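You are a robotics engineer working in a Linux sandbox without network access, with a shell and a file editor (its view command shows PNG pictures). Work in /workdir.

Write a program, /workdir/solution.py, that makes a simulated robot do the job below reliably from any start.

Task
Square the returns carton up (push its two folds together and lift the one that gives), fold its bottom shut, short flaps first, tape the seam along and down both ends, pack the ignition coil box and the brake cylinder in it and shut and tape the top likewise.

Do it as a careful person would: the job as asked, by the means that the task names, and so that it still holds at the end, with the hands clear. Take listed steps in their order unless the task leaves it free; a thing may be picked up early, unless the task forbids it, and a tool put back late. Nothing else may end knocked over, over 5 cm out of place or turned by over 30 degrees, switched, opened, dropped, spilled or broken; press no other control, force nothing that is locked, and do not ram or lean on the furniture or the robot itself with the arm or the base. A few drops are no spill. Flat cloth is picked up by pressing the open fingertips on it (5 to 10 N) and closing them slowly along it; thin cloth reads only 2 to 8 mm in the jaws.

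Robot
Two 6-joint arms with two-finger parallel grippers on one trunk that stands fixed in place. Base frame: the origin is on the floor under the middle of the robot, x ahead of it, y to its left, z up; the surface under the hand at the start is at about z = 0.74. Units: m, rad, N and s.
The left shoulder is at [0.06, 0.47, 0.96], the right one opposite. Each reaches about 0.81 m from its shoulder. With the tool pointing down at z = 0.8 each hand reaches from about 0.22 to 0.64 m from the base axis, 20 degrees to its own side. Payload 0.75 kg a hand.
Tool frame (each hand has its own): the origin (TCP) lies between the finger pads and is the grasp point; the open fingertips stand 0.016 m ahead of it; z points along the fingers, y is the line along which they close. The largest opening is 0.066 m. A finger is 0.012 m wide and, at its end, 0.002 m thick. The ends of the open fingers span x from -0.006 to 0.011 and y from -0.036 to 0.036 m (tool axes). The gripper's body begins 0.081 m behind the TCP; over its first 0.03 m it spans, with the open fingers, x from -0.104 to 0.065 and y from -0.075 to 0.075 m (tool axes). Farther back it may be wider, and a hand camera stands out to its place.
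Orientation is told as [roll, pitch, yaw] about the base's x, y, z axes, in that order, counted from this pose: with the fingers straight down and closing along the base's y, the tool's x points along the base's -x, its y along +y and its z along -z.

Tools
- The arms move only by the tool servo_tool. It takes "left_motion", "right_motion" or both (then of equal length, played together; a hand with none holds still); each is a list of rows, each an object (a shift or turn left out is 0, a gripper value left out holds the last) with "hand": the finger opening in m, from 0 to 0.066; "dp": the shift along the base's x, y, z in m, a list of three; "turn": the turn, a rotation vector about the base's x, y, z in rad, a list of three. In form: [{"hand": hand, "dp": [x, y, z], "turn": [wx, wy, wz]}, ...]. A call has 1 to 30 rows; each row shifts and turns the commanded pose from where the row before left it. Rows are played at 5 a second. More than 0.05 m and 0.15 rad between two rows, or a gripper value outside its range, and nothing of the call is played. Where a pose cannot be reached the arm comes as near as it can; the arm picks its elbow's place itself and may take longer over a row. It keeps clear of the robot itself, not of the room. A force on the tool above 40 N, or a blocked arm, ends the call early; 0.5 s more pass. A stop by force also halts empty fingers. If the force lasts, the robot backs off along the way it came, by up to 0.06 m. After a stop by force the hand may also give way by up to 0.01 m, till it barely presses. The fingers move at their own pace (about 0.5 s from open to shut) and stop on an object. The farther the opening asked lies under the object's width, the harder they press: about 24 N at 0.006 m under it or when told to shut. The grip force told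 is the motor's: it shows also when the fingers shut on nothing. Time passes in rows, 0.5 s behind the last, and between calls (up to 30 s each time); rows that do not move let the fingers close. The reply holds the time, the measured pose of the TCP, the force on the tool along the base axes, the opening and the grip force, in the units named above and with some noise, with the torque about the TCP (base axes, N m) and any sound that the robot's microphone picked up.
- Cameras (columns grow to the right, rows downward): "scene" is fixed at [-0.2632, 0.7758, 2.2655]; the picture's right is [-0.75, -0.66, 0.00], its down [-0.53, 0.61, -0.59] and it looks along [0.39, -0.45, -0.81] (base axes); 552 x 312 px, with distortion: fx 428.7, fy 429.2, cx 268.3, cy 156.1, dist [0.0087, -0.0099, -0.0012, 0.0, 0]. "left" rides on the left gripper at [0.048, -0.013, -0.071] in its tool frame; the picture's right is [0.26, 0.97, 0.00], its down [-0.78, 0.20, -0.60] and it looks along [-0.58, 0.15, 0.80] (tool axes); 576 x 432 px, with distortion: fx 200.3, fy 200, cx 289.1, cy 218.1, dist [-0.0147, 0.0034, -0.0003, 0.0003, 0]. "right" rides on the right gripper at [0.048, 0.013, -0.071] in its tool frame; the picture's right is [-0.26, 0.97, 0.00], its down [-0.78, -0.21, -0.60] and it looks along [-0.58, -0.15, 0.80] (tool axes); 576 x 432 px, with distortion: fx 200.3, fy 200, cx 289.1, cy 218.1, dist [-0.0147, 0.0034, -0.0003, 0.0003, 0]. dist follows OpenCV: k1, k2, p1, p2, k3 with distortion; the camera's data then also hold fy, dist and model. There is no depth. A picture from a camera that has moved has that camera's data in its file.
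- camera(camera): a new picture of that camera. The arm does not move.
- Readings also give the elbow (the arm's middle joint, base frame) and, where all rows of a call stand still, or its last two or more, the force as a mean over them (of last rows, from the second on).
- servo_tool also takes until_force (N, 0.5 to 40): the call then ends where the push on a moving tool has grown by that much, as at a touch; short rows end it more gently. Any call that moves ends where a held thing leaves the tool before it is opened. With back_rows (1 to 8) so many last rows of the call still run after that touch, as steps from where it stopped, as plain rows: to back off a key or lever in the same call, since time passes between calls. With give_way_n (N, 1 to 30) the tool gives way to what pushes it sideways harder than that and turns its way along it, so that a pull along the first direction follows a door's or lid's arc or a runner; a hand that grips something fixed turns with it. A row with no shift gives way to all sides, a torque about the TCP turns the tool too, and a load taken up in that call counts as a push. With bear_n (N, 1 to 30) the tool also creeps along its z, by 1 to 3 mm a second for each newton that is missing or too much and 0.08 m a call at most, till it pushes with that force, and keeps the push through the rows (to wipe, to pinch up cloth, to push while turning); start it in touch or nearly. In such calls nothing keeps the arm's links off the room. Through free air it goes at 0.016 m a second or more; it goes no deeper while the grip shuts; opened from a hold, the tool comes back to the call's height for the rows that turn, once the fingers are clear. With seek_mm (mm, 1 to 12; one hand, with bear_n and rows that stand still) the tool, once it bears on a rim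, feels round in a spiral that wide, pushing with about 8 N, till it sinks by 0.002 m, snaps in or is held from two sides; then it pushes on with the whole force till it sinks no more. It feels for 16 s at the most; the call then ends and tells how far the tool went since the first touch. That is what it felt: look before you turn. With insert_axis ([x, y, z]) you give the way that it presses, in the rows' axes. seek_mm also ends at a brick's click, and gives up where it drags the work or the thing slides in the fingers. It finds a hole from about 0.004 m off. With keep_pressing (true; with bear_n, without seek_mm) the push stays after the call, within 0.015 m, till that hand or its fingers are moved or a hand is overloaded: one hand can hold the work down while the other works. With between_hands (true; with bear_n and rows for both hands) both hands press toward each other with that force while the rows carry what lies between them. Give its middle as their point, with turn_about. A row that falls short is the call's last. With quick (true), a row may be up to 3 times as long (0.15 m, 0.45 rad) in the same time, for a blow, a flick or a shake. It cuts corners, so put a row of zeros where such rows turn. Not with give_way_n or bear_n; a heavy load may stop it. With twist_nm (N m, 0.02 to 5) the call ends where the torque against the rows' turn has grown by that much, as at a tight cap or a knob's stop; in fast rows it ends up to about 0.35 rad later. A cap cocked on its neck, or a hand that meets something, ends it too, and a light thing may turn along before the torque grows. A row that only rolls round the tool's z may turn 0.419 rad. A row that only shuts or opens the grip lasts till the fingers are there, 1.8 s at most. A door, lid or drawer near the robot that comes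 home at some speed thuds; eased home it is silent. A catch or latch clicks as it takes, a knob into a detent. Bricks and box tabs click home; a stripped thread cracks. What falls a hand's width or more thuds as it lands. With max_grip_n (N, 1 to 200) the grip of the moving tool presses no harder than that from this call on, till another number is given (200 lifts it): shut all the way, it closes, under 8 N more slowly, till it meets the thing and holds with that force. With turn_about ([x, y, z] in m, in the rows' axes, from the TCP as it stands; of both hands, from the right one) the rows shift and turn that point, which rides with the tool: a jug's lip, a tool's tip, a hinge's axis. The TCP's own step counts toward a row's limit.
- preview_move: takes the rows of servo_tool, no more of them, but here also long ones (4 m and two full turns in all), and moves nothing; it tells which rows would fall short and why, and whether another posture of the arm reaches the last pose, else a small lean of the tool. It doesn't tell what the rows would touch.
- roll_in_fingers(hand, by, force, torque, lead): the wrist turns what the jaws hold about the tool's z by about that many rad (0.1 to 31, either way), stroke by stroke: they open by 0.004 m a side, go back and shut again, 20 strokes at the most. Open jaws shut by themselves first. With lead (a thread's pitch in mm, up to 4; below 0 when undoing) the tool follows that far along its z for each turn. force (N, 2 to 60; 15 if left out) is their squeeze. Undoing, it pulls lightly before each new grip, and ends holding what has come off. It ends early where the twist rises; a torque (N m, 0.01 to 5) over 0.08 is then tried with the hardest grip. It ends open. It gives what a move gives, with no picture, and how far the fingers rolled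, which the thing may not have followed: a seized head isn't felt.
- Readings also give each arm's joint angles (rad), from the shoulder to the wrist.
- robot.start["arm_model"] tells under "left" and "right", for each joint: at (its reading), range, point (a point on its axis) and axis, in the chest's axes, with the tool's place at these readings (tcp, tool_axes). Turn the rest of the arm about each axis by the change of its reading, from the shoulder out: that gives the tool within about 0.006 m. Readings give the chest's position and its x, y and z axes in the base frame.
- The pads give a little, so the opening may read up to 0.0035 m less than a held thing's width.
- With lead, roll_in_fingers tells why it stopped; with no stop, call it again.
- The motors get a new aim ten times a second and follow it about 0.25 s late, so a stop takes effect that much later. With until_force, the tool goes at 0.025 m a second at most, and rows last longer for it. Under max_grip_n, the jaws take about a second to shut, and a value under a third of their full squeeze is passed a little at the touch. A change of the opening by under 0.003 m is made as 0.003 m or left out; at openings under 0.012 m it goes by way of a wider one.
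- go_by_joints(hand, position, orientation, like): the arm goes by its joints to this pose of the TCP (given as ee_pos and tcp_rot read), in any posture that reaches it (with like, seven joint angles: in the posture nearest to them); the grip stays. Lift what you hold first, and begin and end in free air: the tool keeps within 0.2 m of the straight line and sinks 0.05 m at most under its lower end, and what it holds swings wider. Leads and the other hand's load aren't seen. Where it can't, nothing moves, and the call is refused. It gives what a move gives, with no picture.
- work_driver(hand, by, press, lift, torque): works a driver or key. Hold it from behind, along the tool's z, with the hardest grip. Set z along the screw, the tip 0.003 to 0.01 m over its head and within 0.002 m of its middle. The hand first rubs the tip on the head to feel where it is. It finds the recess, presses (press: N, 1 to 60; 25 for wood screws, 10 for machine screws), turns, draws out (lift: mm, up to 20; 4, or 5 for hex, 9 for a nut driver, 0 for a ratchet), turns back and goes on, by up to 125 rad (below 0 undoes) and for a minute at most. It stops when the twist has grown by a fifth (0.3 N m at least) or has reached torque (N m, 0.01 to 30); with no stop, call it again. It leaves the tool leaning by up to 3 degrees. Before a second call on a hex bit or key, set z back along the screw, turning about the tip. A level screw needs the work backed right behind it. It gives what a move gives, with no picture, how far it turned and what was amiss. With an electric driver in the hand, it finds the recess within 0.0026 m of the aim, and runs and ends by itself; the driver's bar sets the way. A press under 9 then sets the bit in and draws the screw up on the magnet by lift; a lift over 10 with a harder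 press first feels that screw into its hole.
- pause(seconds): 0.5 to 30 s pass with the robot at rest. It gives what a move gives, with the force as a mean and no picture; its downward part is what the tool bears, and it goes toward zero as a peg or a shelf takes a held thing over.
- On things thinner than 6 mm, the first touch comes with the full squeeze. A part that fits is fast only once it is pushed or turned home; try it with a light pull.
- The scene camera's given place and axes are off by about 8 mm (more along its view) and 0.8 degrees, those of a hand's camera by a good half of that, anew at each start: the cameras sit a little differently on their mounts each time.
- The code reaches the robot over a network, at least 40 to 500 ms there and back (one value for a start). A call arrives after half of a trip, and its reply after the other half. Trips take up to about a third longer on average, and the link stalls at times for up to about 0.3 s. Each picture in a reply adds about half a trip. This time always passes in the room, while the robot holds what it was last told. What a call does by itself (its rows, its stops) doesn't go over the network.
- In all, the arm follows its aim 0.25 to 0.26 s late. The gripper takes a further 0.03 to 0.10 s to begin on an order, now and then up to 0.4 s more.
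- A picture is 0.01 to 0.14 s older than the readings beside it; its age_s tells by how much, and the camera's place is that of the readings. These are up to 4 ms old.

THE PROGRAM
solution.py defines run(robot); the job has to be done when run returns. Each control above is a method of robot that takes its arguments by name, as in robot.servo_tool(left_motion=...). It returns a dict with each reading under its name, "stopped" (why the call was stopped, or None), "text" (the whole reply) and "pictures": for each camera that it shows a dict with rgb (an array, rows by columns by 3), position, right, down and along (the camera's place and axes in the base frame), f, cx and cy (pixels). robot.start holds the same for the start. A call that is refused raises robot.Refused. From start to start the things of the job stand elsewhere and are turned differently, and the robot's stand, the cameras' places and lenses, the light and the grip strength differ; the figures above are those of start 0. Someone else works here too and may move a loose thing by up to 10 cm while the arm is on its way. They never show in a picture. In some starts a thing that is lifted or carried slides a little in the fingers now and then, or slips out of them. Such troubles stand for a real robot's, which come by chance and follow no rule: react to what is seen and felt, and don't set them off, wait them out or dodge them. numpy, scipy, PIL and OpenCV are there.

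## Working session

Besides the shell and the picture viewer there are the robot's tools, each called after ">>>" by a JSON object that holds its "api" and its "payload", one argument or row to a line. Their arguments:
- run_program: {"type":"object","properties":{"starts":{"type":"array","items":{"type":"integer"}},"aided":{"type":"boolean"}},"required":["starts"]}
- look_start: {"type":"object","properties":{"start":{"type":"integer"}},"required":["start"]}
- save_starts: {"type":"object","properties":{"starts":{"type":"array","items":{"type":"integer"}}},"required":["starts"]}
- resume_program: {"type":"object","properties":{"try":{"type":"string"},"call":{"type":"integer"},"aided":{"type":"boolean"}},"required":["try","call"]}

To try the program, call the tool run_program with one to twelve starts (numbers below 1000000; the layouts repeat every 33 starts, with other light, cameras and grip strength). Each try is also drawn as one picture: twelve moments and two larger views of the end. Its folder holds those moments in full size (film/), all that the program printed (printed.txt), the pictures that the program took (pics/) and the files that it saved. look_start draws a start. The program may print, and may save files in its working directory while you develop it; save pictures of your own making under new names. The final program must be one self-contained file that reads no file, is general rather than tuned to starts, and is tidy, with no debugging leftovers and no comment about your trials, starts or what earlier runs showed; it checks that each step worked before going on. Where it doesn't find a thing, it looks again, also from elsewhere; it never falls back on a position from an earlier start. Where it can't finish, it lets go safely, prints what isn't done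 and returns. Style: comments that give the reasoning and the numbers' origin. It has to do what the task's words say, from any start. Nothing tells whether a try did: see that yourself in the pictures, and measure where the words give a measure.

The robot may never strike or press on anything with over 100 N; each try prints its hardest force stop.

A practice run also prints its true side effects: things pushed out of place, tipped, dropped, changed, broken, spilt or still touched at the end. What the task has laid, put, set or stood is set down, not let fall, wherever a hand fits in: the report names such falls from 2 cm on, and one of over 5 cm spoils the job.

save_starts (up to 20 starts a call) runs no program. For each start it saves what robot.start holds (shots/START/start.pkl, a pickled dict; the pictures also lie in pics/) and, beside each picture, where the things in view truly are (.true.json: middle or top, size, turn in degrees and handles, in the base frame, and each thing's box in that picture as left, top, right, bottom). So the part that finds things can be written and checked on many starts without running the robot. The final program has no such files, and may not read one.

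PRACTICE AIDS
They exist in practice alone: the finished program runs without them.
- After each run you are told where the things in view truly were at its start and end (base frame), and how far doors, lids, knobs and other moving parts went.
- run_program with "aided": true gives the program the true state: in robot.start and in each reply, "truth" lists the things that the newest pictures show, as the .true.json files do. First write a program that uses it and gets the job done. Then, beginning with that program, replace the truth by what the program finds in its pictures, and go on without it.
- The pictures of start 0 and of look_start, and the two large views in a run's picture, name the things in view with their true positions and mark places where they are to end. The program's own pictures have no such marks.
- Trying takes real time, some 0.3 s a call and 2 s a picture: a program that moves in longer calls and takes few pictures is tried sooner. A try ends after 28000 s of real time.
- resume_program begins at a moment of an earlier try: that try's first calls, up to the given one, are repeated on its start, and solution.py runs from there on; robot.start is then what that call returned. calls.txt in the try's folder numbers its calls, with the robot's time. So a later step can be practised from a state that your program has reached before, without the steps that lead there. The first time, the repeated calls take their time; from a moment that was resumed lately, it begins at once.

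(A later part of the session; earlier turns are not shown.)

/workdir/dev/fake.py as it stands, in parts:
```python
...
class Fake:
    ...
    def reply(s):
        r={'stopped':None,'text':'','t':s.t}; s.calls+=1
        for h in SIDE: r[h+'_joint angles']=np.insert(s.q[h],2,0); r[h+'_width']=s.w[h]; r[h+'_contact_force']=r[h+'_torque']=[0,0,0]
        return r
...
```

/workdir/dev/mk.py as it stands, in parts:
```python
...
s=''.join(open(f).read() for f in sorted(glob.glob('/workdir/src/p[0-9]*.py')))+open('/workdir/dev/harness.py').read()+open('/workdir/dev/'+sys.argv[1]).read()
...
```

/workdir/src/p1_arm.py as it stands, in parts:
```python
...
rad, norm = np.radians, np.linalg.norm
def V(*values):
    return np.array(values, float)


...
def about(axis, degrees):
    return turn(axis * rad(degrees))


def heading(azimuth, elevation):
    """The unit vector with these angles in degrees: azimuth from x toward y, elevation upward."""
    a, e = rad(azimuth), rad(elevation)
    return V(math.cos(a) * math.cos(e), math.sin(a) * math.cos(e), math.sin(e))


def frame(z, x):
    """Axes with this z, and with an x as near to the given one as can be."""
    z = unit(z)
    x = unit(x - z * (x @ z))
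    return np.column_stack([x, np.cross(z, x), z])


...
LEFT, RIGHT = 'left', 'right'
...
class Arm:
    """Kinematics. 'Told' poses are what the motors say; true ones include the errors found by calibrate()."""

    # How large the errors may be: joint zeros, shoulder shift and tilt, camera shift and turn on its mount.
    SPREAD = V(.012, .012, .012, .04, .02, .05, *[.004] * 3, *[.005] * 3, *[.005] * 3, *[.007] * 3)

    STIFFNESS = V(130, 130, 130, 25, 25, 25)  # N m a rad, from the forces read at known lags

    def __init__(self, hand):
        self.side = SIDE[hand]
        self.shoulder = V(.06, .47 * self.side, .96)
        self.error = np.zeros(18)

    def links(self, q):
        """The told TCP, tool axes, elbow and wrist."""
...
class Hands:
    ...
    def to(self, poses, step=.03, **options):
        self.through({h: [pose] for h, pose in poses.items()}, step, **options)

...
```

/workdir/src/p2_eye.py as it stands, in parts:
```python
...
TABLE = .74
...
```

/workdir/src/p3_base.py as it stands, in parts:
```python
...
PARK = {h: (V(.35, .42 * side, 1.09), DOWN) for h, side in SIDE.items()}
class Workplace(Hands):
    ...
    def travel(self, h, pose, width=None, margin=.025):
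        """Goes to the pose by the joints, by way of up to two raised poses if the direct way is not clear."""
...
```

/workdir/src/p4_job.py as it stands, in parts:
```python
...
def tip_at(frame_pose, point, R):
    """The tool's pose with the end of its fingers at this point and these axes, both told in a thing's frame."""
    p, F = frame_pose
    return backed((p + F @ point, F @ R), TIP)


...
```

```bash
cd /workdir; cat src/p3_base.py src/p4_job.py; cat dev/harness.py dev/mk.py dev/dry.py dev/fake.py dev/env.py dev/m2.py dev/m3.py dev/l.sh dev/pics.py
```

```text
# ---------------------------------------------------------------------------------------------- moving and looking

def block(low, high):
    return (V(*low) + high) / 2, np.eye(3), (V(*high) - low) / 2


TABLE_TOP = block((-1, -2, 0), (2, 2, TABLE))
PLATFORM = block((-.4, -.56, .78), (.185, .56, .85))  # the robot's own deck overhangs the table
POSTS = [block((0, y - .06, .85), (.12, y + .06, 1)) for y in (.47, -.47)]  # the arms' feet
PARK = {h: (V(.35, .42 * side, 1.09), DOWN) for h, side in SIDE.items()}


class Workplace(Hands):
    """Knows what stands around, finds clear ways through it, and takes pictures."""

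    def __init__(self, robot):
        super().__init__(robot)
        self.carton = None
        self.things = {}  # name: box
        self.load = {h: np.zeros((0, 4)) for h in SIDE}  # balls that fill what a hand holds, in the tool's axes
        # Till they are seen, the leaflet is taken to stand as near as leaves room for the flat carton.
        self.things['leaflet'] = V(.55, -.15, .87), about(Y, 35), V(.015, .4, .165)

    def room(self, carton=True):
        boxes = [TABLE_TOP, PLATFORM, *POSTS, *self.things.values()]
        return stack(boxes + (list(zip(*self.carton.boards())) if carton and self.carton else []))

    def balls(self, h, q, width=None):
        middles, radii = self.arm[h].balls(q, self.width(h) if width is None else width)
        p, R = self.arm[h].true(q)
        return np.vstack([middles, p + self.load[h][:, :3] @ R.T]), np.r_[radii, self.load[h][:, 3]]

    def clearance(self, h, width=None, carton=True):
        """A function that tells how far the arm at joint angles q is from the room and from the other arm."""
        other = LEFT if h == RIGHT else RIGHT
        room, (others, sizes) = self.room(carton), self.balls(other, self.joints(other))

        def gap(q):
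            middles, radii = self.balls(h, q, width)
            apart = (norm(middles[:, None] - others, axis=2) - sizes).min(1) - .01
            return (np.minimum(box_distance(middles, room).min(1), apart) - radii).min()
        return gap

    def travel(self, h, pose, width=None, margin=.025):
        """Goes to the pose by the joints, by way of up to two raised poses if the direct way is not clear."""
        arm, gap = self.arm[h], self.clearance(h, None if width is None else max(width, self.width(h)))
        start, goal = self.q[h], arm.joints(pose)
        if goal is None:
            raise Trouble(f'the {h} hand cannot reach {np.round(pose[0], 2)}')
        ends = [(arm.true(q)[0], gap(q)) for q in (start, goal)]

        def clear(a, b):  # near an end the way may be as tight as the end itself
            return all(gap(q) > min(margin, *(g - .003 + .2 * norm(arm.true(q)[0] - p) for p, g in ends))
                       for q in self.sweep(h, a, b))

        def raised(pose):
            poses = [shifted(backed(pose, back), Z * up + Y * SIDE[h] * out)
                     for back, up, out in itertools.product((0, .06), (0, .06, .13, .22), (0, .12))]
            return [q for q in map(arm.joints, poses[1:] + [PARK[h]]) if q is not None and gap(q) > margin]

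        ways = [[start, goal]]
        if not clear(start, goal):
            firsts = [start] + [q for q in raised(self.aim[h]) if clear(start, q)]
            lasts = [goal] + [q for q in raised(pose) if clear(q, goal)]
            park = arm.joints(PARK[h])
            ways = [[start, a, *c, b, goal] for a in firsts for b in lasts for c in ([], [park])]
            ways.sort(key=lambda way: norm(np.diff(way, axis=0) * V(2, 2, 2, 1, 1, .5), axis=1).sum())
        for way in ways:
            if all(clear(a, b) for a, b in zip(way[1:-2], way[2:-1])):
                path = [q for a, b in zip(way, way[1:]) if a is not b for q in self.sweep(h, a, b)]
                return self.play({h: [arm.true(q) for q in path + [goal]]},
                                 grip=None if width is None else {h: width}, free=True)
        raise Trouble(f'no clear way for the {h} hand to {np.round(pose[0], 2)}')

    def hiding(self, camera):
        """Boxes that hold the parts of the robot that the camera may see."""
        boxes = [PLATFORM, *POSTS]
        for h, arm in self.arm.items():
            q, (p, R), spare = self.joints(h), self.pose(h), .001 if h == camera else .008
            parts = [((0, s * (self.width(h) / 2 + half[1] - .003), z), half) for s in (1, -1) for z, half in (
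                (.008, (.011, .005, .01)), (-.01, (.017, .009, .01)), (-.03, (.025, .013, .011)), (-.06, (.03, .016, .02)))]
            parts += [(ball[:3], [.85 * ball[3]] * 3) for ball in self.load[h]]
            if h != camera:
                parts += [((0, 0, -.096), (.024, .077, .017)), ((-.02, 0, -.15), (.085, .035, .075))]
                _, _, elbow, wrist = arm.links(q)
                boxes += [((a + b) / 2, frame(b - a, V(.1, .2, 1)), V(.05, .05, norm(b - a) / 2 + .04))
                          for a, b in ((elbow, wrist), (arm.shoulder, elbow))]
            boxes += [(p + R @ V(*middle), R, V(*half) + spare) for middle, half in parts]
        return boxes

    def picture(self, camera):
        view = View(self.call('camera', camera=camera)['pictures'][camera])
        view.hidden = self.hiding(camera)
        if camera in SIDE:
            view.hand, view.q = camera, self.joints(camera)
            p, R = self.arm[camera].told(view.q)
            view.mount = R.T @ (view.pose[0] - p), R.T @ view.pose[1]
            view.pose = self.arm[camera].camera(view.q, view.mount)
        return view

    def viewpoints(self, h, target, distances, elevations, azimuths=range(0, 360, 30)):
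        """Joint angles, clear of everything, that put the target in the half of the picture that the fingers
        leave free: that is 12 degrees off the tool's axis, seen from the camera."""
        gap, out = self.clearance(h, 0), []
        for distance, elevation, azimuth, roll in itertools.product(distances, elevations, azimuths, range(0, 360, 40)):
            R = frame(-heading(azimuth, elevation), heading(azimuth + 90, 0)) @ about(Z, roll) @ about(Y, 12)
            q = self.arm[h].joints((target + distance * heading(azimuth, elevation) - R @ V(.048, 0, -.071), R))
            if q is not None and q[4] > .3 and .6 < q[2] < 2.6 and q[1] > -.8 and abs(q[5]) < 2.7 and abs(q[3]) < 1.8 and gap(q) > .04:
                out.append(q)
        return out

    def find_flat_carton(self):
        """Looks from above in two ways, with the other arm out of the fixed camera's way."""
        for h in SIDE:
            self.travel(h, PARK[h], 0)
        views = [self.picture('scene')]
        for place, lean in ((V(.3, -.17, 1.13), 0), (V(.33, -.2, 1.13), -22)):
            self.travel(RIGHT, (place, about(Y, lean) @ DOWN))
            views.append(self.picture(RIGHT))
        self.carton = Carton(.38, -.2, 0)
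        self.carton.search(views, (.2, .25, 40))

    def calibrate(self):
        """Finds each arm's errors from ten pictures of the flat carton, taken in postures as unlike as can be.
        That brings the hands from 2 to 6 degrees off to within about 2 mm."""
        views = []
        for h in (RIGHT, LEFT):
            choice = np.array(self.viewpoints(h, self.carton.pose()[0], (.27, .35, .46), (48, 62, 78)))
            choice, weights = choice[[self.arm[h].true(q)[0][2] > .9 for q in choice]], V(1.5, 1.5, 1.5, 1.5, 1.5, .7)
            chosen = [choice[norm(choice - self.q[h], axis=1).argmin()]]
            while len(chosen) < 10:
                chosen.append(choice[norm((choice[:, None] - chosen) * weights, axis=2).min(1).argmax()])
            while chosen:
                q = chosen.pop(int(np.argmin(norm(chosen - self.q[h], axis=1))))
                self.travel(h, self.arm[h].true(q))
                views.append(self.picture(h))
            self.travel(h, PARK[h])

        def scene(x):
            state, errors = self.carton.state.copy(), dict(zip(SIDE, x[3:].reshape(2, -1)))
            state[[0, 1, 3]] = x[:3]
            return self.carton.boards(state), [self.arm[v.hand].camera(v.q, v.mount, errors[v.hand]) for v in views]

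        x, _, hits = track(views, scene, np.r_[self.carton.state[[0, 1, 3]], np.zeros(36)],
                           np.r_[.03, .03, 6, Arm.SPREAD, Arm.SPREAD], (36, 28, 20, 14, 8, 5, 3, 3))
        LOG('calib', [(int(h.sum()), len(h)) for h in hits], x[:3], *np.round(x[3:].reshape(2, -1) * 1000).astype(int))
        if sum(h.sum() < .5 * len(h) for h in hits) > 1:
            return False
        self.carton.state[[0, 1, 3]] = x[:3]
        for h, error in zip(SIDE, x[3:].reshape(2, -1)):
            self.arm[h].error = error
            self.aim[h] = self.arm[h].true(self.q[h])
        return True


# ---------------------------------------------------------------------------------------------- the job

def tip_at(frame_pose, point, R):
    """The tool's pose with the end of its fingers at this point and these axes, both told in a thing's frame."""
    p, F = frame_pose
    return backed((p + F @ point, F @ R), TIP)


class Job(Workplace):

    def look(self, h, target, azimuth, elevation, distance=.33):
        """A picture from about this direction."""
        choice = self.viewpoints(h, target, (distance, distance + .08), (elevation - 10, elevation, elevation + 12),
                                 range(azimuth - 50, azimuth + 51, 25))
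        wish = target + distance * heading(azimuth, elevation)

        def cost(q):
            p, R = self.arm[h].true(q)
            return 10 * norm(p + R @ V(.048, 0, -.071) - wish) + .3 * norm(q - self.q[h]) + abs(R[2, 1])
        self.travel(h, self.arm[h].true(min(choice, key=cost)), 0)
        return self.picture(h)

    def see_lying(self):
        c = self.carton
        views = [self.look(h, c.pose()[0], 180 - 40 * SIDE[h], 60) for h in (RIGHT, LEFT)]
        c.search(views, (.1, .1, 0))
        return c.fit(views, V(.01, .01, 0, 3, 0, *[0] * 8))

    def drag_flat(self, goal):
        p, R = self.carton.pose()
        down = about(Y, -15) @ DOWN
        start, end = (tip_at((V(*f[0][:2], TABLE), f[1]), V(0, 0, .003), down) for f in ((p, R), goal))
        self.travel(RIGHT, shifted(start, Z * .05), OPEN)
        self.to({RIGHT: start}, .006)
        self.to({RIGHT: end}, .01)
        self.by({RIGHT: Z * .06}, .015, free=True)
        self.carton.state[[0, 1, 3]] = *goal[0][:2], np.degrees(turn_between(np.eye(3), goal[1])[2])

# ======================= development only
import pickle, base64, traceback, time, zlib
np.set_printoptions(suppress=True,precision=4,linewidth=250)
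_log=open('log.txt','w'); _n=[0]
def LOG(*a): _log.write(' '.join(str(x) for x in a)+'\n'); _log.flush()
def mm(v): return ','.join('%d'%round(1000*x) for x in v)
def TRACE(views,scene,points,edges,miss):
    boxes,poses=scene; _n[0]+=1
    for i,view in enumerate(views[:3]):
        im=view.rgb[:,:,::-1].copy(); k,n,uv,w,free=edges[i]; m=view.pixels(located(boxes,points,k),poses[i])
        for j in range(len(k)):
            cv2.circle(im,tuple(int(round(t)) for t in m[j]),1,((0,255,0) if free[j] else (255,255,0)) if w[j]>0 and abs(miss[i][j])<1.5 else (0,0,255) if free[j] else (255,0,255),-1)
        cv2.imwrite('fit%03d_%d.jpg'%(DEV[0].n,i),im)
DEV=[None,None]; RAW=[]
def SAVE(name,im): cv2.imwrite('%s%03d.jpg'%(name,DEV[0].n),im)
class Dev(Job):
    loud=False
    def call(s,tool,**kw):
        r=super().call(tool,**kw); s.n+=1; s.note(r); DEV[1]=r
        x=[l for l in r['text'].split('\n') if l and not l.startswith(('taken','left_','right_','chest','t: ','truth')) and 'joints allow' not in l]
        if x: LOG('  NOTE #%d'%s.n,[l[:150] for l in x])
        if 't' in r: RAW.append({h:(s.joints(h),Arm(h).joints(s.sent[h]),r[h+'_contact_force'],r[h+'_torque'],s.q[h],s.lead[h]) for h in SIDE}); pickle.dump(RAW,open('raw.pkl','wb'))
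        if s.loud and tool=='servo_tool': s.tell([h for h in SIDE if h+'_motion' in kw])
        return r
    def note(s,r):
        t=r.get('truth') or []; s.seen=[x['name'].replace('returns carton ','') for x in t]; s.T.update(zip(s.seen,t))
    def real(s):
        T=s.T; o=''
        if 'inside' in s.seen and s.carton and not s.carton.standing:
            t=dict(T['inside']); t['centre']=V(*t['top'])+.045*heading(t['yaw']+90,0); f=[T[n]['now'] if n!='back wall' else 180-T[n]['now'] for n in ['left wall','right wall','back wall'] if n in s.seen]; f=rad(f[0] if f else 2)
            o+=' c(%s) y%g'%(mm(V(*t['centre'])-.085*math.cos(f)*heading(t['yaw']+180,0)),t['yaw']+90)
        elif 'inside' in s.seen: o+=' top(%s) y%g'%(mm(T['inside']['top']),T['inside']['yaw']%180-90)
        for n in ['left wall','right wall','back wall']:
            if n in s.seen: o+=' W%g'%round(T[n]['now'] if n!='back wall' else 180-T[n]['now'],1); break
        for e in ['bottom','top']:
            o+=' '+e[0]+':'+','.join('%s%d'%(w[0],round(T[w+' '+e+' flap']['now'])) for w in ['left','right','front','back'] if w+' '+e+' flap' in s.seen)
        return o
    def tell(s,hands=(),tag=''):
        o='#%d t%.0f %s'%(s.n,s.reply['t'],tag)
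        for h in hands: o+=' %s(%s) e%s F%s w%.0f'%(h[0].upper(),mm(s.pose(h)[0]),mm(s.lag(h)),mm(V(*s.reply[h+'_contact_force'])/1000),s.width(h)*1000)
        LOG(o+s.real())
    def model(s,tag=''):
        c=s.carton; LOG('   model',tag,'c(%s) y%.1f W%.1f'%(mm(c.pose()[0]),*c.state[3:5]),np.round(c.state[5:]).astype(int),'| true'+s.real())
    def mark(s,name):
        if 't' not in DEV[1]: s.call('pause',seconds=.5)
        d={k:v for k,v in s.__dict__.items() if k not in('robot','reply','views')}
        d['arm']={h:a.error for h,a in s.arm.items()}; d['carton']=s.carton and s.carton.__dict__
        pickle.dump(d,open('mark_%s_%d.pkl'%(name,s.n),'wb')); LOG('== mark',name,s.n,'t%.0f cpu%.0f'%(s.reply['t'],time.process_time()))
def run(robot):
    s=DEV[0]=Dev(robot); s.n=0; s.T={}; s.note(robot.start)
    if STATE:
        d=pickle.loads(zlib.decompress(base64.b64decode(STATE)))
        for h,e in d.pop('arm').items(): s.arm[h].error=e
        c=d.pop('carton')
        if c: s.carton=Carton(0,0,0); s.carton.__dict__.update(c)
        s.__dict__.update(d)
    try: main(s)
    except Exception: LOG('\n'.join(l for l in traceback.format_exc().split('\n') if '^' not in l and '~~' not in l)[-500:]); s.tell(SIDE)
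"""mk.py main.py [run[:start] mark]  -> solution.py"""
import sys,glob,base64,zlib,py_compile
s=''.join(open(f).read() for f in sorted(glob.glob('/workdir/src/p[0-9]*.py')))+open('/workdir/dev/harness.py').read()+open('/workdir/dev/'+sys.argv[1]).read()
st=''
if len(sys.argv)>2:
    r=sys.argv[2].split(':'); f=sorted(glob.glob('/workdir/runs/%03d_start%s/mark_%s_*.pkl'%(int(r[0]),r[1] if len(r)>1 else '*',sys.argv[3])))[0]
    st=base64.b64encode(zlib.compress(open(f,'rb').read())).decode(); print('resume',f.split('/')[3],f.split('_')[-1][:-4])
open('/workdir/solution.py','w').write(s+'\nSTATE=%r\n'%st); py_compile.compile('/workdir/solution.py',doraise=True)
"""dry.py: runs solution.py against the kinematic stand-in"""
import os,sys,tempfile,pickle,numpy as np
os.chdir(tempfile.mkdtemp()); G={}; exec(compile(open('/workdir/solution.py').read(),'solution.py','exec'),G)
src=open('/workdir/dev/fake.py').read().replace('from env import *','').replace('LOG=print','')
G['start']=lambda n: pickle.load(open('/workdir/shots/%d/start.pkl'%n,'rb')); exec(src,G)
f=G['Fake'](0)
if G['STATE']:
    import zlib,base64; d=pickle.loads(zlib.decompress(base64.b64decode(G['STATE']))); f.q=dict(d['q']); f.cmd=dict(d['sent']); f.start=dict(f.reply(),pictures=f.start['pictures'])
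G['Carton'].search=lambda *a,**k:None; G['Carton'].fit=lambda *a,**k:(1,200)
G['run'](f); L=open('log.txt').read().split('\n'); print('\n'.join(L[-int(sys.argv[1]) if len(sys.argv)>1 else -8:]),f.calls,'calls')
"""Kinematic stand-in for the robot: checks code paths and reach offline."""
from env import *
class Fake:
    def __init__(s,n=0):
        s.start=start(n); s.q={h:np.delete(s.start[h+'_joint angles'],2) for h in SIDE}; s.arm={h:Arm(h) for h in SIDE}
        s.cmd={h:s.arm[h].told(s.q[h]-s.arm[h].give(s.q[h])[0]) for h in SIDE}; s.w={h:.066 for h in SIDE}; s.t=0; s.calls=0
    def reply(s):
        r={'stopped':None,'text':'','t':s.t}; s.calls+=1
        for h in SIDE: r[h+'_joint angles']=np.insert(s.q[h],2,0); r[h+'_width']=s.w[h]; r[h+'_contact_force']=r[h+'_torque']=[0,0,0]
        return r
    def servo_tool(s,**kw):
        for h in SIDE:
            for row in kw.get(h+'_motion',[]):
                s.cmd[h]=s.cmd[h][0]+row['dp'],turn(row['turn'])@s.cmd[h][1]; s.w[h]=row.get('hand',s.w[h]); s.t+=.2
            q=s.arm[h].joints(s.cmd[h])
            if q is not None: s.q[h]=q+s.arm[h].give(q)[0]
        return s.reply()
    def camera(s,camera):
        r=s.reply(); r['pictures']={camera:s.start['pictures'][camera]}; return r
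LOG=print
import pickle, json, glob, time, sys
for f in sorted(glob.glob('/workdir/src/p[0-9]*.py')): exec(compile(open(f).read(),f,'exec'))
np.set_printoptions(suppress=True,precision=4,linewidth=200)
LAST=[]
def LOG(*a): print(*a)
def SAVE(n,im): cv2.imwrite('/workdir/view/%s.png'%n,im)
def TRACE(*a): LAST[:]=a
def drawn(i=0,scale=1):
    views,(boxes,poses),points,edges,miss=LAST; view=views[i]
    im=cv2.resize(view.rgb[:,:,::-1],None,fx=scale,fy=scale,interpolation=cv2.INTER_CUBIC)
    k,n,uv,w,free=edges[i]; m=view.pixels(located(boxes,points,k),poses[i])
    for j in range(len(k)):
        cv2.circle(im,tuple(int(round(t)) for t in (m[j]+.5)*scale-.5),1,((0,255,0) if free[j] else (255,255,0)) if w[j]>0 and abs(miss[i][j])<1.5 else (0,0,255) if free[j] else (255,0,255),-1)
    return im
def sheet(ims,cols,name='a',size=None):
    ims=[cv2.resize(i,size or ims[0].shape[1::-1],interpolation=cv2.INTER_AREA) for i in ims]
    while len(ims)%cols: ims.append(np.zeros_like(ims[0]))
    cv2.imwrite('/workdir/view/%s.png'%name,np.vstack([np.hstack(ims[i:i+cols]) for i in range(0,len(ims),cols)]))
def start(n): return pickle.load(open('/workdir/shots/%d/start.pkl'%n,'rb'))
def truth(n):
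    T={}
    for c in ('scene','left','right'):
        for t in json.load(open('/workdir/shots/%d/pics/000_%s.true.json'%(n,c)))['things']: T[t['name'].replace('returns carton ','')]=t
    return T
def main(s):
    s.loud=True
    s.drag_flat((V(.35,-.11,0),about(Z,-5))); s.loud=False
    LOG(s.see_lying()); s.model(); s.mark('dragged')
    c=s.carton; p,R=c.pose(); F=V(*p[:2],TABLE),R; el=50
    T={h:frame(heading(-90*SIDE[h],-el),-X) for h in SIDE}
    def at(h,out,z): return tip_at(F,V(0,SIDE[h]*(.205+out),z),T[h])
    for h in SIDE: s.travel(h,at(h,.012,.04),0)
    s.loud=True
    s.to({h:at(h,.008,-.003) for h in SIDE},.005); z0={h:s.lag(h)[2]-.003 for h in SIDE}; LOG(z0)
    s.to({LEFT:at(LEFT,.005,z0[LEFT]+.001),RIGHT:at(RIGHT,.005,z0[RIGHT]+.0074)},.003,free=True); s.settle(SIDE)
    s.picture(LEFT); s.picture(RIGHT)
    for d,up in [(.003,0),(.008,.001),(.013,.004),(.018,.008),(.023,.012),(.028,.016)]:
        s.to({LEFT:at(LEFT,-d,z0[LEFT]+.001),RIGHT:at(RIGHT,-d,z0[RIGHT]+.0074+up)},.003); s.picture('scene'); s.tell()
def main(s):
    s.loud=True
    for h,x,y,az,el in [(RIGHT,.33,-.42,0,80),(RIGHT,.47,-.40,50,55),(LEFT,.3,.10,-30,80),(LEFT,.5,.08,-60,70)]:
        R=frame(heading(az,-el),-heading(az,0)); at=lambda d: tip_at((V(x,y,TABLE),np.eye(3)),V(*d),R)
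        s.travel(h,at((0,0,.04)),0); s.to({h:at((0,0,.002))},.005)
        for F in [(0,0,-5),(0,0,-12),(6,0,-12),(-6,0,-12),(0,6,-12),(0,-6,-12),(0,0,0)]:
            s.press({h:V(*F)})
        s.to({h:at((0,0,.05))},free=True); s.travel(h,PARK[h])
#!/bin/bash
# l.sh [lines] : tail of the logs of the last run
d=$(ls -d /workdir/runs/* | tail -1); n=$(basename $d | cut -c1-3); for d in /workdir/runs/${n}_*; do echo == $(basename $d); cat $d/log.txt $d/printed.txt | tail -${1:-60} | cut -c1-${2:-260}; done
import sys,glob,cv2,numpy as np
# pics.py run[:start] cols width pattern.. -> view/a.png
r=sys.argv[1].split(':'); ds=sorted(glob.glob('/workdir/runs/%03d_start%s'%(int(r[0]),r[1] if len(r)>1 else '*')))
cols,w=int(sys.argv[2]),int(sys.argv[3]); ims=[]
for d in ds:
  for p in sys.argv[4:]:
    for f in sorted(glob.glob(d+'/'+p+'*.jpg')+glob.glob(d+'/pics/'+p+'*.png')+(glob.glob(d+'/'+p+'*') if '/' in p else [])):
        a=cv2.imread(f)
        if 'scene' in f and d.endswith('start0'): a=a[60:240,180:420]
        a=cv2.resize(a,(w,w*3//4),interpolation=cv2.INTER_CUBIC if a.shape[1]<w else cv2.INTER_AREA)
        cv2.putText(a,(d.split('start')[1]+':' if len(ds)>1 else '')+f.split('/')[-1][:-4],(4,14),0,.5,(0,255,255),1); ims.append(a)
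while len(ims)%cols: ims.append(np.zeros_like(ims[0]))
cv2.imwrite('/workdir/view/a.png',np.vstack([np.hstack(ims[i:i+cols]) for i in range(0,len(ims),cols)]))
```

```bash
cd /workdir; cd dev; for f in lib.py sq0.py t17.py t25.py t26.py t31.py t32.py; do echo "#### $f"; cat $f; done
```

```text
#### lib.py
d=np.radians
B={}
def box(b):
    B['c']=np.array(b.T['inside']['top'])+V(0,0,.003); B['R']=Rz(d(b.T['inside']['yaw']+90))
def W(tip,R): R=B['R']@R; return B['c']+B['R']@tip-R[:,2]*TIP,R
def fork(a,dl=65,r=.05,ins=.035,back=0,dz=0):
    u=V(-np.sin(d(a)),0,np.cos(d(a))); z=-(u*np.cos(d(dl))+V(0,-1,0)*np.sin(d(dl)))
    return W(V(.087,-.119+ins,.004+dz)+u*r-z*back,frame(z,x=u))
def poke(h,s,a,r,y=0,e=55,off=.004,lead=0):
    a=d(a)
    return W(V(s*(.087-r*np.sin(a)+off*np.cos(a)-lead),y,.004+r*np.cos(a)+off*np.sin(a)),frame(V(0,-SIDE[h]*np.cos(d(e)),-np.sin(d(e))),x=Z))
def gun(b,tag=''):
    if 'red tape gun' not in b.seen: print('   gun unseen'); return
    g=b.T['red tape gun']; p,R=b.pose(RT); c=np.array(g['centre']); h=np.array(g['handles'][0])
    e=R.T@unit(c-h)
    print('   gun',tag,'H',np.round(R.T@(h-p),3),'alpha %.1f'%np.degrees(math.atan2(e[0],e[2])),'inpl %.1f'%np.degrees(abs(np.arcsin(e[1]))-.1808),g['foot_top_z'],b.r['right_torque'],np.round(b.joints(RT),1))
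def gpose(c,m,th,lat=0):
    th=d(th); gx=-(np.cos(th)*m+np.sin(th)*Z); gy=-np.sin(th)*m+np.cos(th)*Z
    R=rv(m*lat)@frame(gx,y=-gy)
    return c-R@V(.004,.035,.234),R
def goj(b,h,pose,sign=1):
    q=[q for q in ik(h,*pose) if q[4]*sign>0][0]
    b.call('go_by_joints',hand=h,position=pose[0].tolist(),orientation=rpy_of(pose[1]).tolist(),like=np.insert(q,2,0).tolist()); b.resync(h); b.report([h])
def forkL(a,dl=65,r=.05,ins=.035,back=0,dz=0):
    u=V(np.sin(d(a)),0,np.cos(d(a))); z=-(u*np.cos(d(dl))+V(0,1,0)*np.sin(d(dl)))
    return W(V(-.087,.119-ins,.004+dz)+u*r-z*back,frame(z,x=u))
def getgun(b):
    H=V(.472,-.642,.769); R=R_of([0,0,np.pi]); b.quiet=True
    b.swing({RT:(V(.42,-.45,1.02),R0)})
    b.swing({RT:(H+V(0,0,.14),R)},grip={RT:.05},free=True); b.cam(RT)
    b.to({RT:(H+V(0,0,.03),R)},free=True); b.by({RT:(0,0,-.06)},step=.004,until_force=7); z=b.pose(RT)[0][2]
    b.to({RT:(V(H[0],H[1],z+.012),R)},step=.01); b.grip({RT:0},5)
    b.by({RT:(.02,0,.30)},step=.012)
    b.to({RT:(b.aim[RT][0]+V(-.03,0,0),Ry(-d(22))@R)}); b.quiet=False
    b.swing({RT:(V(.40,-.45,1.08),R0)}); gun(b)
def roller(b,pr=True):
    if 'red tape gun' not in b.seen: print('   gun unseen'); return
    g=b.T['red tape gun']; p,R=b.pose(RT); c=np.array(g['centre']); h=np.array(g['handles'][0])
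    e=unit(c-h); n=unit(np.cross(e,R[:,1])); gx=rv(-n*.1808)@e; gy=np.cross(n,gx)
    r=h+.234*gx-.033*gy; c0=np.array(b.T['inside']['top'])+V(0,0,.003); Rb=Rz(d(b.T['inside']['yaw']+90))
    o=Rb.T@(r-c0); a=-Rb.T@gx
    if pr: print('     roller',np.round(o*1000),'th %.0f lat %.0f'%(np.degrees(math.atan2(a[2],-a[1])),np.degrees(a[0])),'blade',np.round(1000*Rb.T@(h+.223*gx-.01*gy-c0))[1:])
    return o
def rot_about_roller(b,dth,shift=V(0,0,0),n=3):
    p,R=b.aim[RT]; r=p+R@V(.004,.035,.234); ax=B['R']@V(1,0,0); o=[]
    for k in range(1,n+1):
        Q=rv(ax*d(dth)*k/n); o.append((r+shift*k/n+Q@(p-r),Q@R))
    return o
def gpose2(c,m,th,al):
    th=d(th); gx=-(np.cos(th)*m+np.sin(th)*Z); gy=-np.sin(th)*m+np.cos(th)*Z
    R=frame(gx,y=gy)
    return c-R@V(0,-.033,.234),R@Ry(-d(al))
def getgun0(b,H=V(.472,-.642,.769),yaw=0,tilt=42):
    R=R_of([0,0,yaw]); b.quiet=True
    b.swing({RT:(V(.42,-.45,1.02),R0)})
    b.swing({RT:(H+V(0,0,.14),R)},grip={RT:.05},free=True); b.cam(RT)
    b.to({RT:(H+V(0,0,.03),R)},free=True); b.to({RT:(V(H[0],H[1],.748),R)},step=.006); z=b.pose(RT)[0][2]; print('touch',z)
    b.to({RT:(V(H[0],H[1],z+.012),R)},step=.01); b.grip({RT:0},5)
    b.by({RT:(.02,0,.30)},step=.012); b.quiet=False; gun(b,'hang')
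    b.to({RT:(V(.42,-.55,1.08),Ry(-d(tilt))@R0)}); gun(b,'tilt')
def alpha(b):
    g=b.T['red tape gun']; p,R=b.pose(RT); e=R.T@unit(np.array(g['centre'])-g['handles'][0]); return np.degrees(math.atan2(e[0],e[2]))
#### sq0.py
TIP=.016
def square0(b):
    A=V(.352,.055,.74); B=V(.352,-.185,.743); C=V(.352,-.355,.75)
    t=np.radians(38)
    RL=frame(V(0,-np.sin(t),-np.cos(t)),x=V(0,-1,0)); R1=frame(V(0,np.sin(t),-np.cos(t)),x=V(0,1,0))
    def tcp(tip,R): return tip-R[:,2]*TIP
    b.play({L:b.jpath(L,tcp(A+V(0,.02,.04),RL),RL),Rr:b.jpath(Rr,tcp(C+V(0,-.02,.03),R1),R1)},hand={L:.05,Rr:.05})
    for h in (L,Rr):
        b.by(h,(0,0,-.06),step=.004,until_force=7)
        b.by(h,(0,0,.003))
    b.by(L,(0,-.018,0),step=.005)
    b.by(Rr,(0,.018,0),step=.005)
    for i in range(4): b.by(Rr,(0,.003,0))
    p0=b.cmd[Rr][0]
    for a in [4,8,12,20,30,40,50,60,70,80,90]:
        a=np.radians(a); b.line(Rr,p0+.17*V(0,1-np.cos(a),np.sin(a)),step=.008)
    b.by(Rr,(0,-.06,0.02),step=.008)
    w=.03
    def RR(e): return frame(V(0,np.cos(e),-np.sin(e)),x=V(-1,0,0))
    def tcpR(T1,e): return T1+w/2*V(0,np.sin(e),np.cos(e))-RR(e)[:,2]*TIP
    e0=np.radians(45)
    B=V(.363,-.184,.744)
    def at(a):
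        f=np.radians(a); e=max(e0,f/2); d1=w/(2*np.sin(f/2))+.002 if a>=90 else np.interp(a,[0,15,90],[.01,.02,w*.707+.002])
        T1=B+(.172-np.interp(a,[70,90],[0,.007])-d1)*V(0,-np.cos(f),np.sin(f))+.004*V(0,-np.sin(f),-np.cos(f))*min(1,a/30)
        return tcpR(T1,e),RR(e)
    p,R=at(26)
    b.line(Rr,p+V(0,-.04,.1),hand={Rr:w}); b.joint(Rr,p+V(0,-.04,0),R)
    for a in [26,40,50,60,70,80,90,97,105,110,120,130,140,150]:
        b.line(Rr,*at(a),step=.008)
        if a==97: b.by(L,(0,.10,.2))
    for a in [140,130,120,110,100]: b.line(Rr,at(a)[0]+V(0,-.002,.012),at(a)[1],step=.008)
    b.by(Rr,(0,-.03,0.06),step=.008)
#### t17.py
TIP=.016
def RP(p,sx=-1):
    p=np.radians(p); return frame(V(np.cos(p),0,-np.sin(p)),x=sx*V(np.sin(p),0,np.cos(p)))
def run(robot):
    b=Bot(robot)
    b.cam('scene')
    yl,yr=.061,-.183
    p0=32
    g=V(.252,0,.86); R=RP(p0)
    b.both((V(.3,.15,1.03),b.cmd[L][1]),(V(.3,-.25,1.03),b.cmd[Rr][1]),quiet=True)
    pre=g-R[:,2]*.07
    b.play({L:b.jpath(L,pre+V(0,yl,.1),R),Rr:b.jpath(Rr,pre+V(0,yr,.1),R)},hand={L:.05,Rr:.05},quiet=True)
    b.both((pre+V(0,yl,0),R),(pre+V(0,yr,0),R),quiet=True)
    b.both((g+V(0,yl,0),R),(g+V(0,yr,0),R),step=.01)
    b.play({L:[b.cmd[L]]*4,Rr:[b.cmd[Rr]]*4},hand={L:0,Rr:0})
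    P={L:[],Rr:[]}
    for a in np.arange(3,91,3):
        t=np.radians(a); d=Ry(t)@(g-V(.495,0,.74))
        x=np.interp(a,[0,45,90],[.252,.29,.37]); q=V(x,0,.74+d[2]+.025*min(1,a/30)); R=RP(p0+a)
        P[L].append((q+V(0,yl+.06*a/90,0),R)); P[Rr].append((q+V(0,yr+.06*a/90,0),R))
    b.play(P); print('   ',b.box())
    for i in range(4):
        b.both((b.cmd[L][0]-V(0,0,.008),R),(b.cmd[Rr][0]-V(0,0,.008),R),step=.004); print('   ',b.box())
    b.play({L:[b.cmd[L]]*3,Rr:[b.cmd[Rr]]*3},hand={L:.04,Rr:.04}); print('   ',b.box())
    b.both((b.cmd[L][0]+V(0,0,.06),RP(90)),(b.cmd[Rr][0]+V(0,0,.06),RP(90))); 
    b.cam('scene'); print('   ',b.box(),b.T['inside'])
    c=np.array(b.T['inside']['top']); yaw=np.radians(b.T['inside']['yaw']+90)
    Rb=Rz(yaw)
    def at(h,a,r):
        s=SIDE[h]; a=np.radians(a); R=Rb@Rx(-s*np.radians(20))@RP(70)
        tip=c+Rb@V(.025,s*(.122-r*np.sin(a)+.004*np.cos(a)),r*np.cos(a)+.004*np.sin(a))
        return tip-R[:,2]*TIP,R
    b.both(at(L,-20,.13),at(Rr,-20,.13),hand={L:0,Rr:0})
    b.both(at(L,-25,.06),at(Rr,-25,.06))
    for a in [-10,0,15,30,45,60,75,90]:
        b.both(at(L,a,.055),at(Rr,a,.055),step=.006); print('      ',b.box()[:40])
    for a in [60,30,0]:
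        b.both(at(L,a,.055),at(Rr,a,.055),step=.006)
    for a in [30,60,90,110,125,135,145]:
        b.both(at(L,a,.055),at(Rr,a,.055),step=.006); print('      ',b.box()[:40])
    b.cam('scene')
    b.both((b.cmd[L][0]+V(0,0.01,.06),b.cmd[L][1]),(b.cmd[Rr][0]+V(0,-.01,.06),b.cmd[Rr][1]),step=.01)
    b.both((b.cmd[L][0]+V(0,0.06,.1),b.cmd[L][1]),(b.cmd[Rr][0]+V(0,-.06,.1),b.cmd[Rr][1]))
    b.cam('scene'); print('   ',b.box(),b.T['inside'])
#### t25.py
d=np.radians
def run(robot):
    b=Dbg(robot); b.cam('scene')
    B={}
    def box():
        B['c']=np.array(b.T['inside']['top'])+V(0,0,.003); B['R']=Rz(d(b.T['inside']['yaw']+90))
    box()
    def W(tip,R): R=B['R']@R; return B['c']+B['R']@tip-R[:,2]*TIP,R
    def fork(a,dl=65,r=.05,ins=.035,back=0,dz=0):
        u=V(-np.sin(d(a)),0,np.cos(d(a))); z=-(u*np.cos(d(dl))+V(0,-1,0)*np.sin(d(dl)))
        return W(V(.087,-.119+ins,.004+dz)+u*r-z*back,frame(z,x=u))
    def poke(h,s,a,r,y=0,e=55,off=.004,lead=0):
        a=d(a)
        return W(V(s*(.087-r*np.sin(a)+off*np.cos(a)-lead),y,.004+r*np.cos(a)+off*np.sin(a)),frame(V(0,-SIDE[h]*np.cos(d(e)),-np.sin(d(e))),x=Z))
    b.swing({RT:fork(0,back=.09),L:poke(L,-1,12,.14)},grip={RT:.04,L:0},free=True)
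    b.to({RT:fork(0,back=.05)},free=True)
    b.to({RT:fork(0)},step=.012); b.grip({RT:0},4); b.cam('scene'); b.cam(RT)
    b.to({L:poke(L,-1,20,.07)})
    for a in [0,-30,-60,-80]:
        b.to({L:poke(L,-1,a,.06,off=-.004)},step=.01)
    b.hold([L],10)
    b.through({L:[poke(L,-1,-25,.06),poke(L,-1,-10,.13)]},step=.015); b.cam('scene')
    R=Rx(d(-25))@Ry(d(-18))@R0
    def hold(z): return W(V(-.01,-.058,z)-R@V(0,-.034,0),R)
    b.swing({L:hold(.11)},grip={L:.066},free=True)
    b.to({L:hold(.04)},free=True); b.to({L:hold(-.002)},step=.008); b.cam('scene'); b.cam(L)
    for a0,a1 in [(0,20),(20,40),(40,55),(55,65)]:
        b.through({RT:[fork(a) for a in np.linspace(a0,a1,5)[1:]]})
    b.cam('scene')
    b.by({L:(-.035,.04,.11)},step=.015); b.cam('scene')
#### t26.py
def run(robot):
    b=Dbg(robot); b.cam('scene'); box(b)
    R=frame(V(0,-np.cos(d(55)),-np.sin(d(55))),x=Z); y=.02
    def P(x,z): return W(V(x+.033,y,z),R)
    b.swing({L:forkL(-32,back=.11)},grip={L:.045},free=True)
    b.to({L:forkL(-32,back=.05)},free=True); b.to({L:forkL(-32)},step=.012); b.grip({L:0},4)
    for a0,a1 in [(-32,0),(0,30),(30,55),(55,72)]:
        b.through({L:[forkL(a) for a in np.linspace(a0,a1,6)[1:]]})
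    b.hold([L],15); b.cam('scene')
    b.through({L:[forkL(a) for a in (65,55,45,38)]}); b.grip({L:.025})
    b.to({L:forkL(38,back=.06)},step=.01); b.to({L:forkL(38,back=.1,dz=.03)})
    b.swing({L:P(-.06,.11)},grip={L:.066},free=True)
    b.to({L:P(-.06,.05)},step=.012); b.to({L:P(-.028,.048)},step=.008)
    b.cam('scene'); b.cam(L)
    b.to({L:P(-.03,.035)},step=.005);b.to({L:P(-.033,.02)},step=.005)
    new=dict(B); B['c']=V(.339,.009,.924); B['R']=Rz(d(-2))
    b.to({RT:fork(62)},grip={RT:.02},step=.002)
    b.to({RT:fork(62,back=.03)},step=.008);b.to({RT:fork(62,back=.06)},step=.008); b.to({RT:fork(62,back=.13)})
    B.update(new)
    for z in (.01,.002,-.004): b.to({L:P(-.033,z)},step=.005)
    b.cam('scene'); b.cam(L); b.cam(RT)
    getgun(b); b.cam('scene')
#### t31.py
def run(robot):
    b=Dbg(robot); b.cam('scene'); box(b)
    b.by({L:(0,0,-.008)},step=.004)
    for i in range(3): b.by({L:(-.026,-.04,0)},step=.006)
    getgun0(b); b.cam(RT); b.cam('scene'); box(b); al=alpha(b)
    m=B['R']@V(0,-1,0); off=V(0,0,0)
    def G(y,z,th): return gpose2(B['c']+B['R']@(V(0,y,z)+off),m,th,al)
    b.swing({RT:G(-.10,.08,72)},free=True); b.cam(RT)
    b.to({RT:G(-.075,.05,72)},step=.01,free=True)
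    o=roller(b); off=V(0,-.075,.05)-o
    b.to({RT:G(-.075,.04,72)},step=.01); roller(b)
    for y,z in [(-.075,.008),(-.12,.008),(-.14,.005),(-.14,-.02),(-.16,.05)]:
        b.to({RT:G(y,z,72)},step=.004); roller(b)
    b.cam('scene')
    b.by({RT:(0,-.08,0)})
    b.by({L:(0,0,.06)},step=.01,free=True); box(b)
    az,el=45,42
    R=frame(-V(-np.sin(d(az))*np.cos(d(el)),np.cos(d(az))*np.cos(d(el)),np.sin(d(el))),x=-Z)
    b.swing({L:W(V(-.06,.09,.07),R)},grip={L:0},free=True)
    b.to({L:W(V(-.06,.09,.02),R)},free=True); b.to({L:W(V(-.06,.09,-.004),R)},step=.004); b.cam(L)
    for i in range(4): b.by({L:(.002,-.037,0)},step=.006)
    b.cam('scene')
#### t32.py
def run(robot):
    b=Dbg(robot); b.cam('scene'); box(b)
    b.by({L:(0,0,.07)},step=.01,free=True); b.by({L:(0,.1,0)},free=True); b.cam('scene'); box(b)
    R=frame(V(0,-np.cos(d(35)),-np.sin(d(35))),x=-Z)
    b.swing({L:W(V(0,.19,.04),R)},free=True); b.to({L:W(V(0,.15,-.05),R)},free=True)
    b.to({L:W(V(0,.124,-.05),R)},step=.006)
    B['c']=V(.305,-.235,B['c'][2]); B['R']=Rz(d(3))
    b.to({L:W(V(0,.124,-.05),R)},step=.008); b.by({L:(0,.04,0)}); b.by({L:(0,.03,.12)}); b.cam('scene'); box(b)
    az,el=50,48
    R=frame(-V(-np.sin(d(az))*np.cos(d(el)),np.cos(d(az))*np.cos(d(el)),np.sin(d(el))),x=-Z)
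    b.swing({L:W(V(-.062,.095,.07),R)},grip={L:0},free=True)
    b.to({L:W(V(-.062,.095,.02),R)},free=True); b.to({L:W(V(-.062,.095,-.010),R)},step=.004)
    b.cam(RT); al=alpha(b); print(al)
    m=B['R']@V(0,-1,0); off=V(0,0,0)
    def G(y,z,th): return gpose2(B['c']+B['R']@(V(0,y,z)+off),m,th,al)
    b.to({RT:G(.155,.07,72)},free=True); roller(b)
    b.to({RT:G(.155,-.04,93)},step=.01,free=True)
    o=roller(b); off=V(0,.155,-.04)-o; b.cam(L); b.cam('scene')
    for y,z,th in [(.115,-.043,93),(.115,-.025,93),(.115,-.008,90),(.14,-.005,88),(.14,.028,72),(.112,.028,70),(.112,.008,70),(.06,.008,60),(0,.008,50),(-.06,.008,40),(-.12,.008,35),(-.145,.008,35),(-.145,-.012,35),(-.115,-.015,35),(-.115,-.03,35),(-.115,-.045,35),(-.12,-.045,50),(-.125,-.045,62)]:
        b.to({RT:G(y,z,th)},step=.004); roller(b)
    b.to({RT:G(-.19,-.03,62)},step=.01); b.to({RT:G(-.25,.05,62)},step=.02)
    b.by({L:(-.02,.02,.08)},step=.01); b.by({L:(0,.15,0)})
    b.cam('scene'); b.cam(L)
```

View /workdir/start0/pics/000_scene.png

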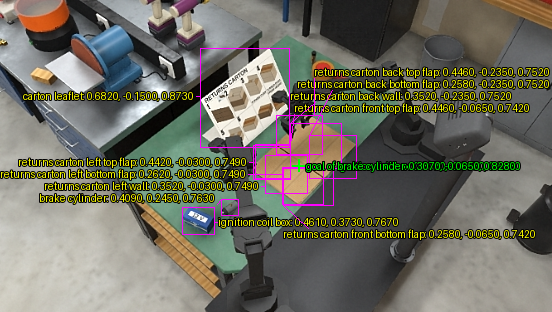

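```bash
cd /workdir/dev; sed -i 's/STIFFNESS = V(130, 130, 130, 25, 25, 25)/STIFFNESS = V(140, 270, 250, 60, 60, 30)/' ../src/p1_arm.py
cat > m3.py <<'E'
def main(s):
    s.loud=True
    # tip on the table, tool leaning in several ways so that each joint is loaded
    for h,x,y,az,el,roll,w in [(RIGHT,.40,-.44,0,45,0,0),(RIGHT,.36,-.40,90,45,0,0),(LEFT,.34,.10,-120,42,0,0),(LEFT,.42,.12,-60,45,70,.066)]:
        R=frame(heading(az,-el),-heading(az,0))@about(Z,roll); low=abs(R[2,1])*w/2
        at=lambda d: tip_at((V(x,y,TABLE+low),np.eye(3)),V(*d),R)
        s.travel(h,at((0,0,.04)),w); s.to({h:at((0,0,.004))},.005)
        for z in [0,-.003,-.006,-.009,-.012,-.015,-.009,-.003]:
            s.to({h:at((0,0,z))},.003)
            if norm(s.reply[h+'_contact_force'])>20 and z<-.005: break
        s.to({h:at((0,0,.05))},free=True); s.travel(h,PARK[h])
E
python3 mk.py m3.py 62:0 cal && python3 dry.py 3
```

```text
resume 062_start0 52

#52 t0  L(349,422,1091) e0,0,0 F0,0,0 w66 R(352,-417,1093) e0,0,0 F0,0,0 w66 c(352,-150,828) y0 W2 b:r0,b0 t:b0
 1 calls
```

```bash
cd /workdir/dev; python3 dry.py 12
```

```text
Traceback (most recent call last):
  File "solution.py", line 798, in run
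    try: main(s)
  File "solution.py", line 806, in main
    s.travel(h,at((0,0,.04)),w); s.to({h:at((0,0,.004))},.005)
  File "solution.py", line 597, in travel
    raise Trouble(f'the {h} hand cannot reach {np.round(pose[0], 2)}')
Trouble: the right hand cannot reach [ 0.39 -0.44  0.79]

#52 t0  L(349,422,1091) e0,0,0 F0,0,0 w66 R(352,-417,1093) e0,0,0 F0,0,0 w66 c(352,-150,828) y0 W2 b:r0,b0 t:b0
 1 calls
```

```bash
cd /workdir/dev; sed -i 's/\[(RIGHT,.40,-.44,0,45,0,0),(RIGHT,.36,-.40,90,45,0,0),(LEFT,.34,.10,-120,42,0,0),(LEFT,.42,.12,-60,45,70,.066)\]/[(RIGHT,.52,-.42,10,48,0,0),(RIGHT,.40,-.40,100,50,0,0),(LEFT,.34,.10,-100,45,0,0),(LEFT,.50,.10,-40,50,70,.066)]/' m3.py; python3 mk.py m3.py 62:0 cal && python3 dry.py 6
```

```text
resume 062_start0 52
  File "solution.py", line 224, in commands
    raise Trouble(f'the {h} hand cannot reach {np.round(pose[0], 2)}')
Trouble: the right hand cannot reach [ 0.51 -0.42  0.76]

#53 t6  L(347,423,1091) e-3,2,-1 F0,0,0 w66 R(511,-420,789) e1,1,-3 F0,0,0 w0 b: t:
 2 calls
```

```bash
cd /workdir/dev; sed -i 's/(RIGHT,.52,-.42,10,48,0,0)/(RIGHT,.36,-.42,180,62,180,0)/; s/(LEFT,.50,.10,-40,50,70,.066)/(LEFT,.46,.10,-110,55,70,.066)/' m3.py; python3 mk.py m3.py 62:0 cal && python3 dry.py 6
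```

```text
resume 062_start0 52
  File "solution.py", line 224, in commands
    raise Trouble(f'the {h} hand cannot reach {np.round(pose[0], 2)}')
Trouble: the left hand cannot reach [0.46 0.11 0.77]

#91 t49  L(463,109,772) e0,0,-3 F0,0,0 w66 R(351,-419,1093) e1,1,3 F0,0,0 w0 b: t:
 40 calls
```

```bash
cd /workdir/dev; sed -i 's/(LEFT,.46,.10,-110,55,70,.066)/(LEFT,.40,.10,-110,55,70,.066)/' m3.py; python3 mk.py m3.py 62:0 cal && python3 dry.py 4
```

```text
resume 062_start0 52
Trouble: the left hand cannot reach [0.4  0.11 0.81]

#88 t41  L(352,421,1093) e2,1,3 F0,0,0 w0 R(351,-419,1093) e1,1,3 F0,0,0 w0 b: t:
 37 calls
```

```bash
cd /workdir/dev; sed -i 's/(LEFT,.40,.10,-110,55,70,.066)/(LEFT,.40,.10,-100,55,-70,.066)/' m3.py; python3 mk.py m3.py 62:0 cal && python3 dry.py 3
```

```text
resume 062_start0 52
#99 t49  L(407,104,835) e5,-5,14 F0,0,0 w66 b: t:
#100 t52  L(349,423,1090) e-1,3,0 F0,0,0 w66 b: t:
 49 calls
```

>>> {"api": "resume_program", "payload": {
  "try": "062_start0",
  "call": 52,
  "aided": true
}}

```text
start 0: the program ran to its end; ended at 121 s after 12 calls; force stops 1, the hardest at 40 N; side effects: none; picture: runs/067_start0/film.png
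truly, at the start (base frame, m): returns carton middle [0.352, -0.065, 0.742], turned -90.0 degrees; ignition coil box middle [0.461, 0.373, 0.767], turned -166.0 degrees; returns carton inside top [0.307, -0.065, 0.828], turned -90.0 degrees; brake cylinder middle [0.409, 0.245, 0.763], turned 80.0 degrees; returns carton left wall middle [0.352, -0.03, 0.749], turned to 2.0 degrees (shut 90.0, open 0.0); returns carton left bottom flap middle [0.262, -0.03, 0.749], turned to 0.0 degrees (shut 90.0, open 0.0); returns carton front bottom flap middle [0.258, -0.065, 0.742], turned to 0.0 degrees (shut 90.0, open 0.0); returns carton left top flap middle [0.442, -0.03, 0.749], turned to 0.0 degrees (shut 90.0, open 0.0); returns carton front top flap middle [0.446, -0.065, 0.742], turned to 0.0 degrees (shut 90.0, open 0.0); returns carton back wall middle [0.352, -0.235, 0.752], turned to 178.0 degrees (shut 90.0, open 0.0); returns carton back bottom flap middle [0.258, -0.235, 0.752], turned to 0.0 degrees (shut 90.0, open 0.0); returns carton back top flap middle [0.446, -0.235, 0.752], turned to 0.0 degrees (shut 90.0, open 0.0); carton leaflet middle [0.682, -0.15, 0.873], turned -90.0 degrees
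truly, at the end (base frame, m): returns carton middle [0.352, -0.065, 0.742], turned -90.0 degrees; ignition coil box middle [0.461, 0.373, 0.767], turned -166.0 degrees; returns carton inside top [0.307, -0.065, 0.828], turned -90.0 degrees; brake cylinder middle [0.409, 0.245, 0.763], turned 80.0 degrees; returns carton right top flap middle [0.442, -0.27, 0.745], turned to -0.0 degrees (shut 90.0, open 0.0); returns carton right wall middle [0.352, -0.27, 0.745], turned to 2.0 degrees (shut 90.0, open 0.0); returns carton back wall middle [0.352, -0.235, 0.752], turned to 178.0 degrees (shut 90.0, open 0.0); returns carton back top flap middle [0.446, -0.235, 0.752], turned to 0.0 degrees (shut 90.0, open 0.0); returns carton right bottom flap middle [0.262, -0.27, 0.745], turned to -0.0 degrees (shut 90.0, open 0.0); returns carton back bottom flap middle [0.258, -0.235, 0.752], turned to 0.0 degrees (shut 90.0, open 0.0); red tape gun middle [0.565, -0.625, 0.769], turned 0.0 degrees; returns carton front top flap middle [0.446, -0.065, 0.742], turned to 0.0 degrees (shut 90.0, open 0.0); returns carton front bottom flap middle [0.258, -0.065, 0.742], turned to 0.0 degrees (shut 90.0, open 0.0); carton leaflet middle [0.682, -0.15, 0.873], turned -90.0 degrees; returns carton left top flap middle [0.442, -0.03, 0.749], turned to 0.0 degrees (shut 90.0, open 0.0); returns carton left wall middle [0.352, -0.03, 0.749], turned to 2.0 degrees (shut 90.0, open 0.0)
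truly, parts that move: returns carton left wall turns from 90 (shut) to 0 (open) degrees: 2 at the start, 2 to 2 on the way, 2 at the end; returns carton left bottom flap turns from 90 (shut) to 0 (open) degrees: 0 at the start, 0 to 0 on the way, 0 at the end; returns carton front bottom flap turns from 90 (shut) to 0 (open) degrees: 0 at the start, 0 to 0 on the way, 0 at the end; returns carton left top flap turns from 90 (shut) to 0 (open) degrees: 0 at the start, 0 to 0 on the way, 0 at the end; returns carton front top flap turns from 90 (shut) to 0 (open) degrees: 0 at the start, 0 to 0 on the way, 0 at the end; returns carton back wall turns from 90 (shut) to 0 (open) degrees: 178 at the start, 178 to 178 on the way, 178 at the end; returns carton back bottom flap turns from 90 (shut) to 0 (open) degrees: 0 at the start, 0 to 0 on the way, 0 at the end; returns carton back top flap turns from 90 (shut) to 0 (open) degrees: 0 at the start, 0 to 0 on the way, 0 at the end
```

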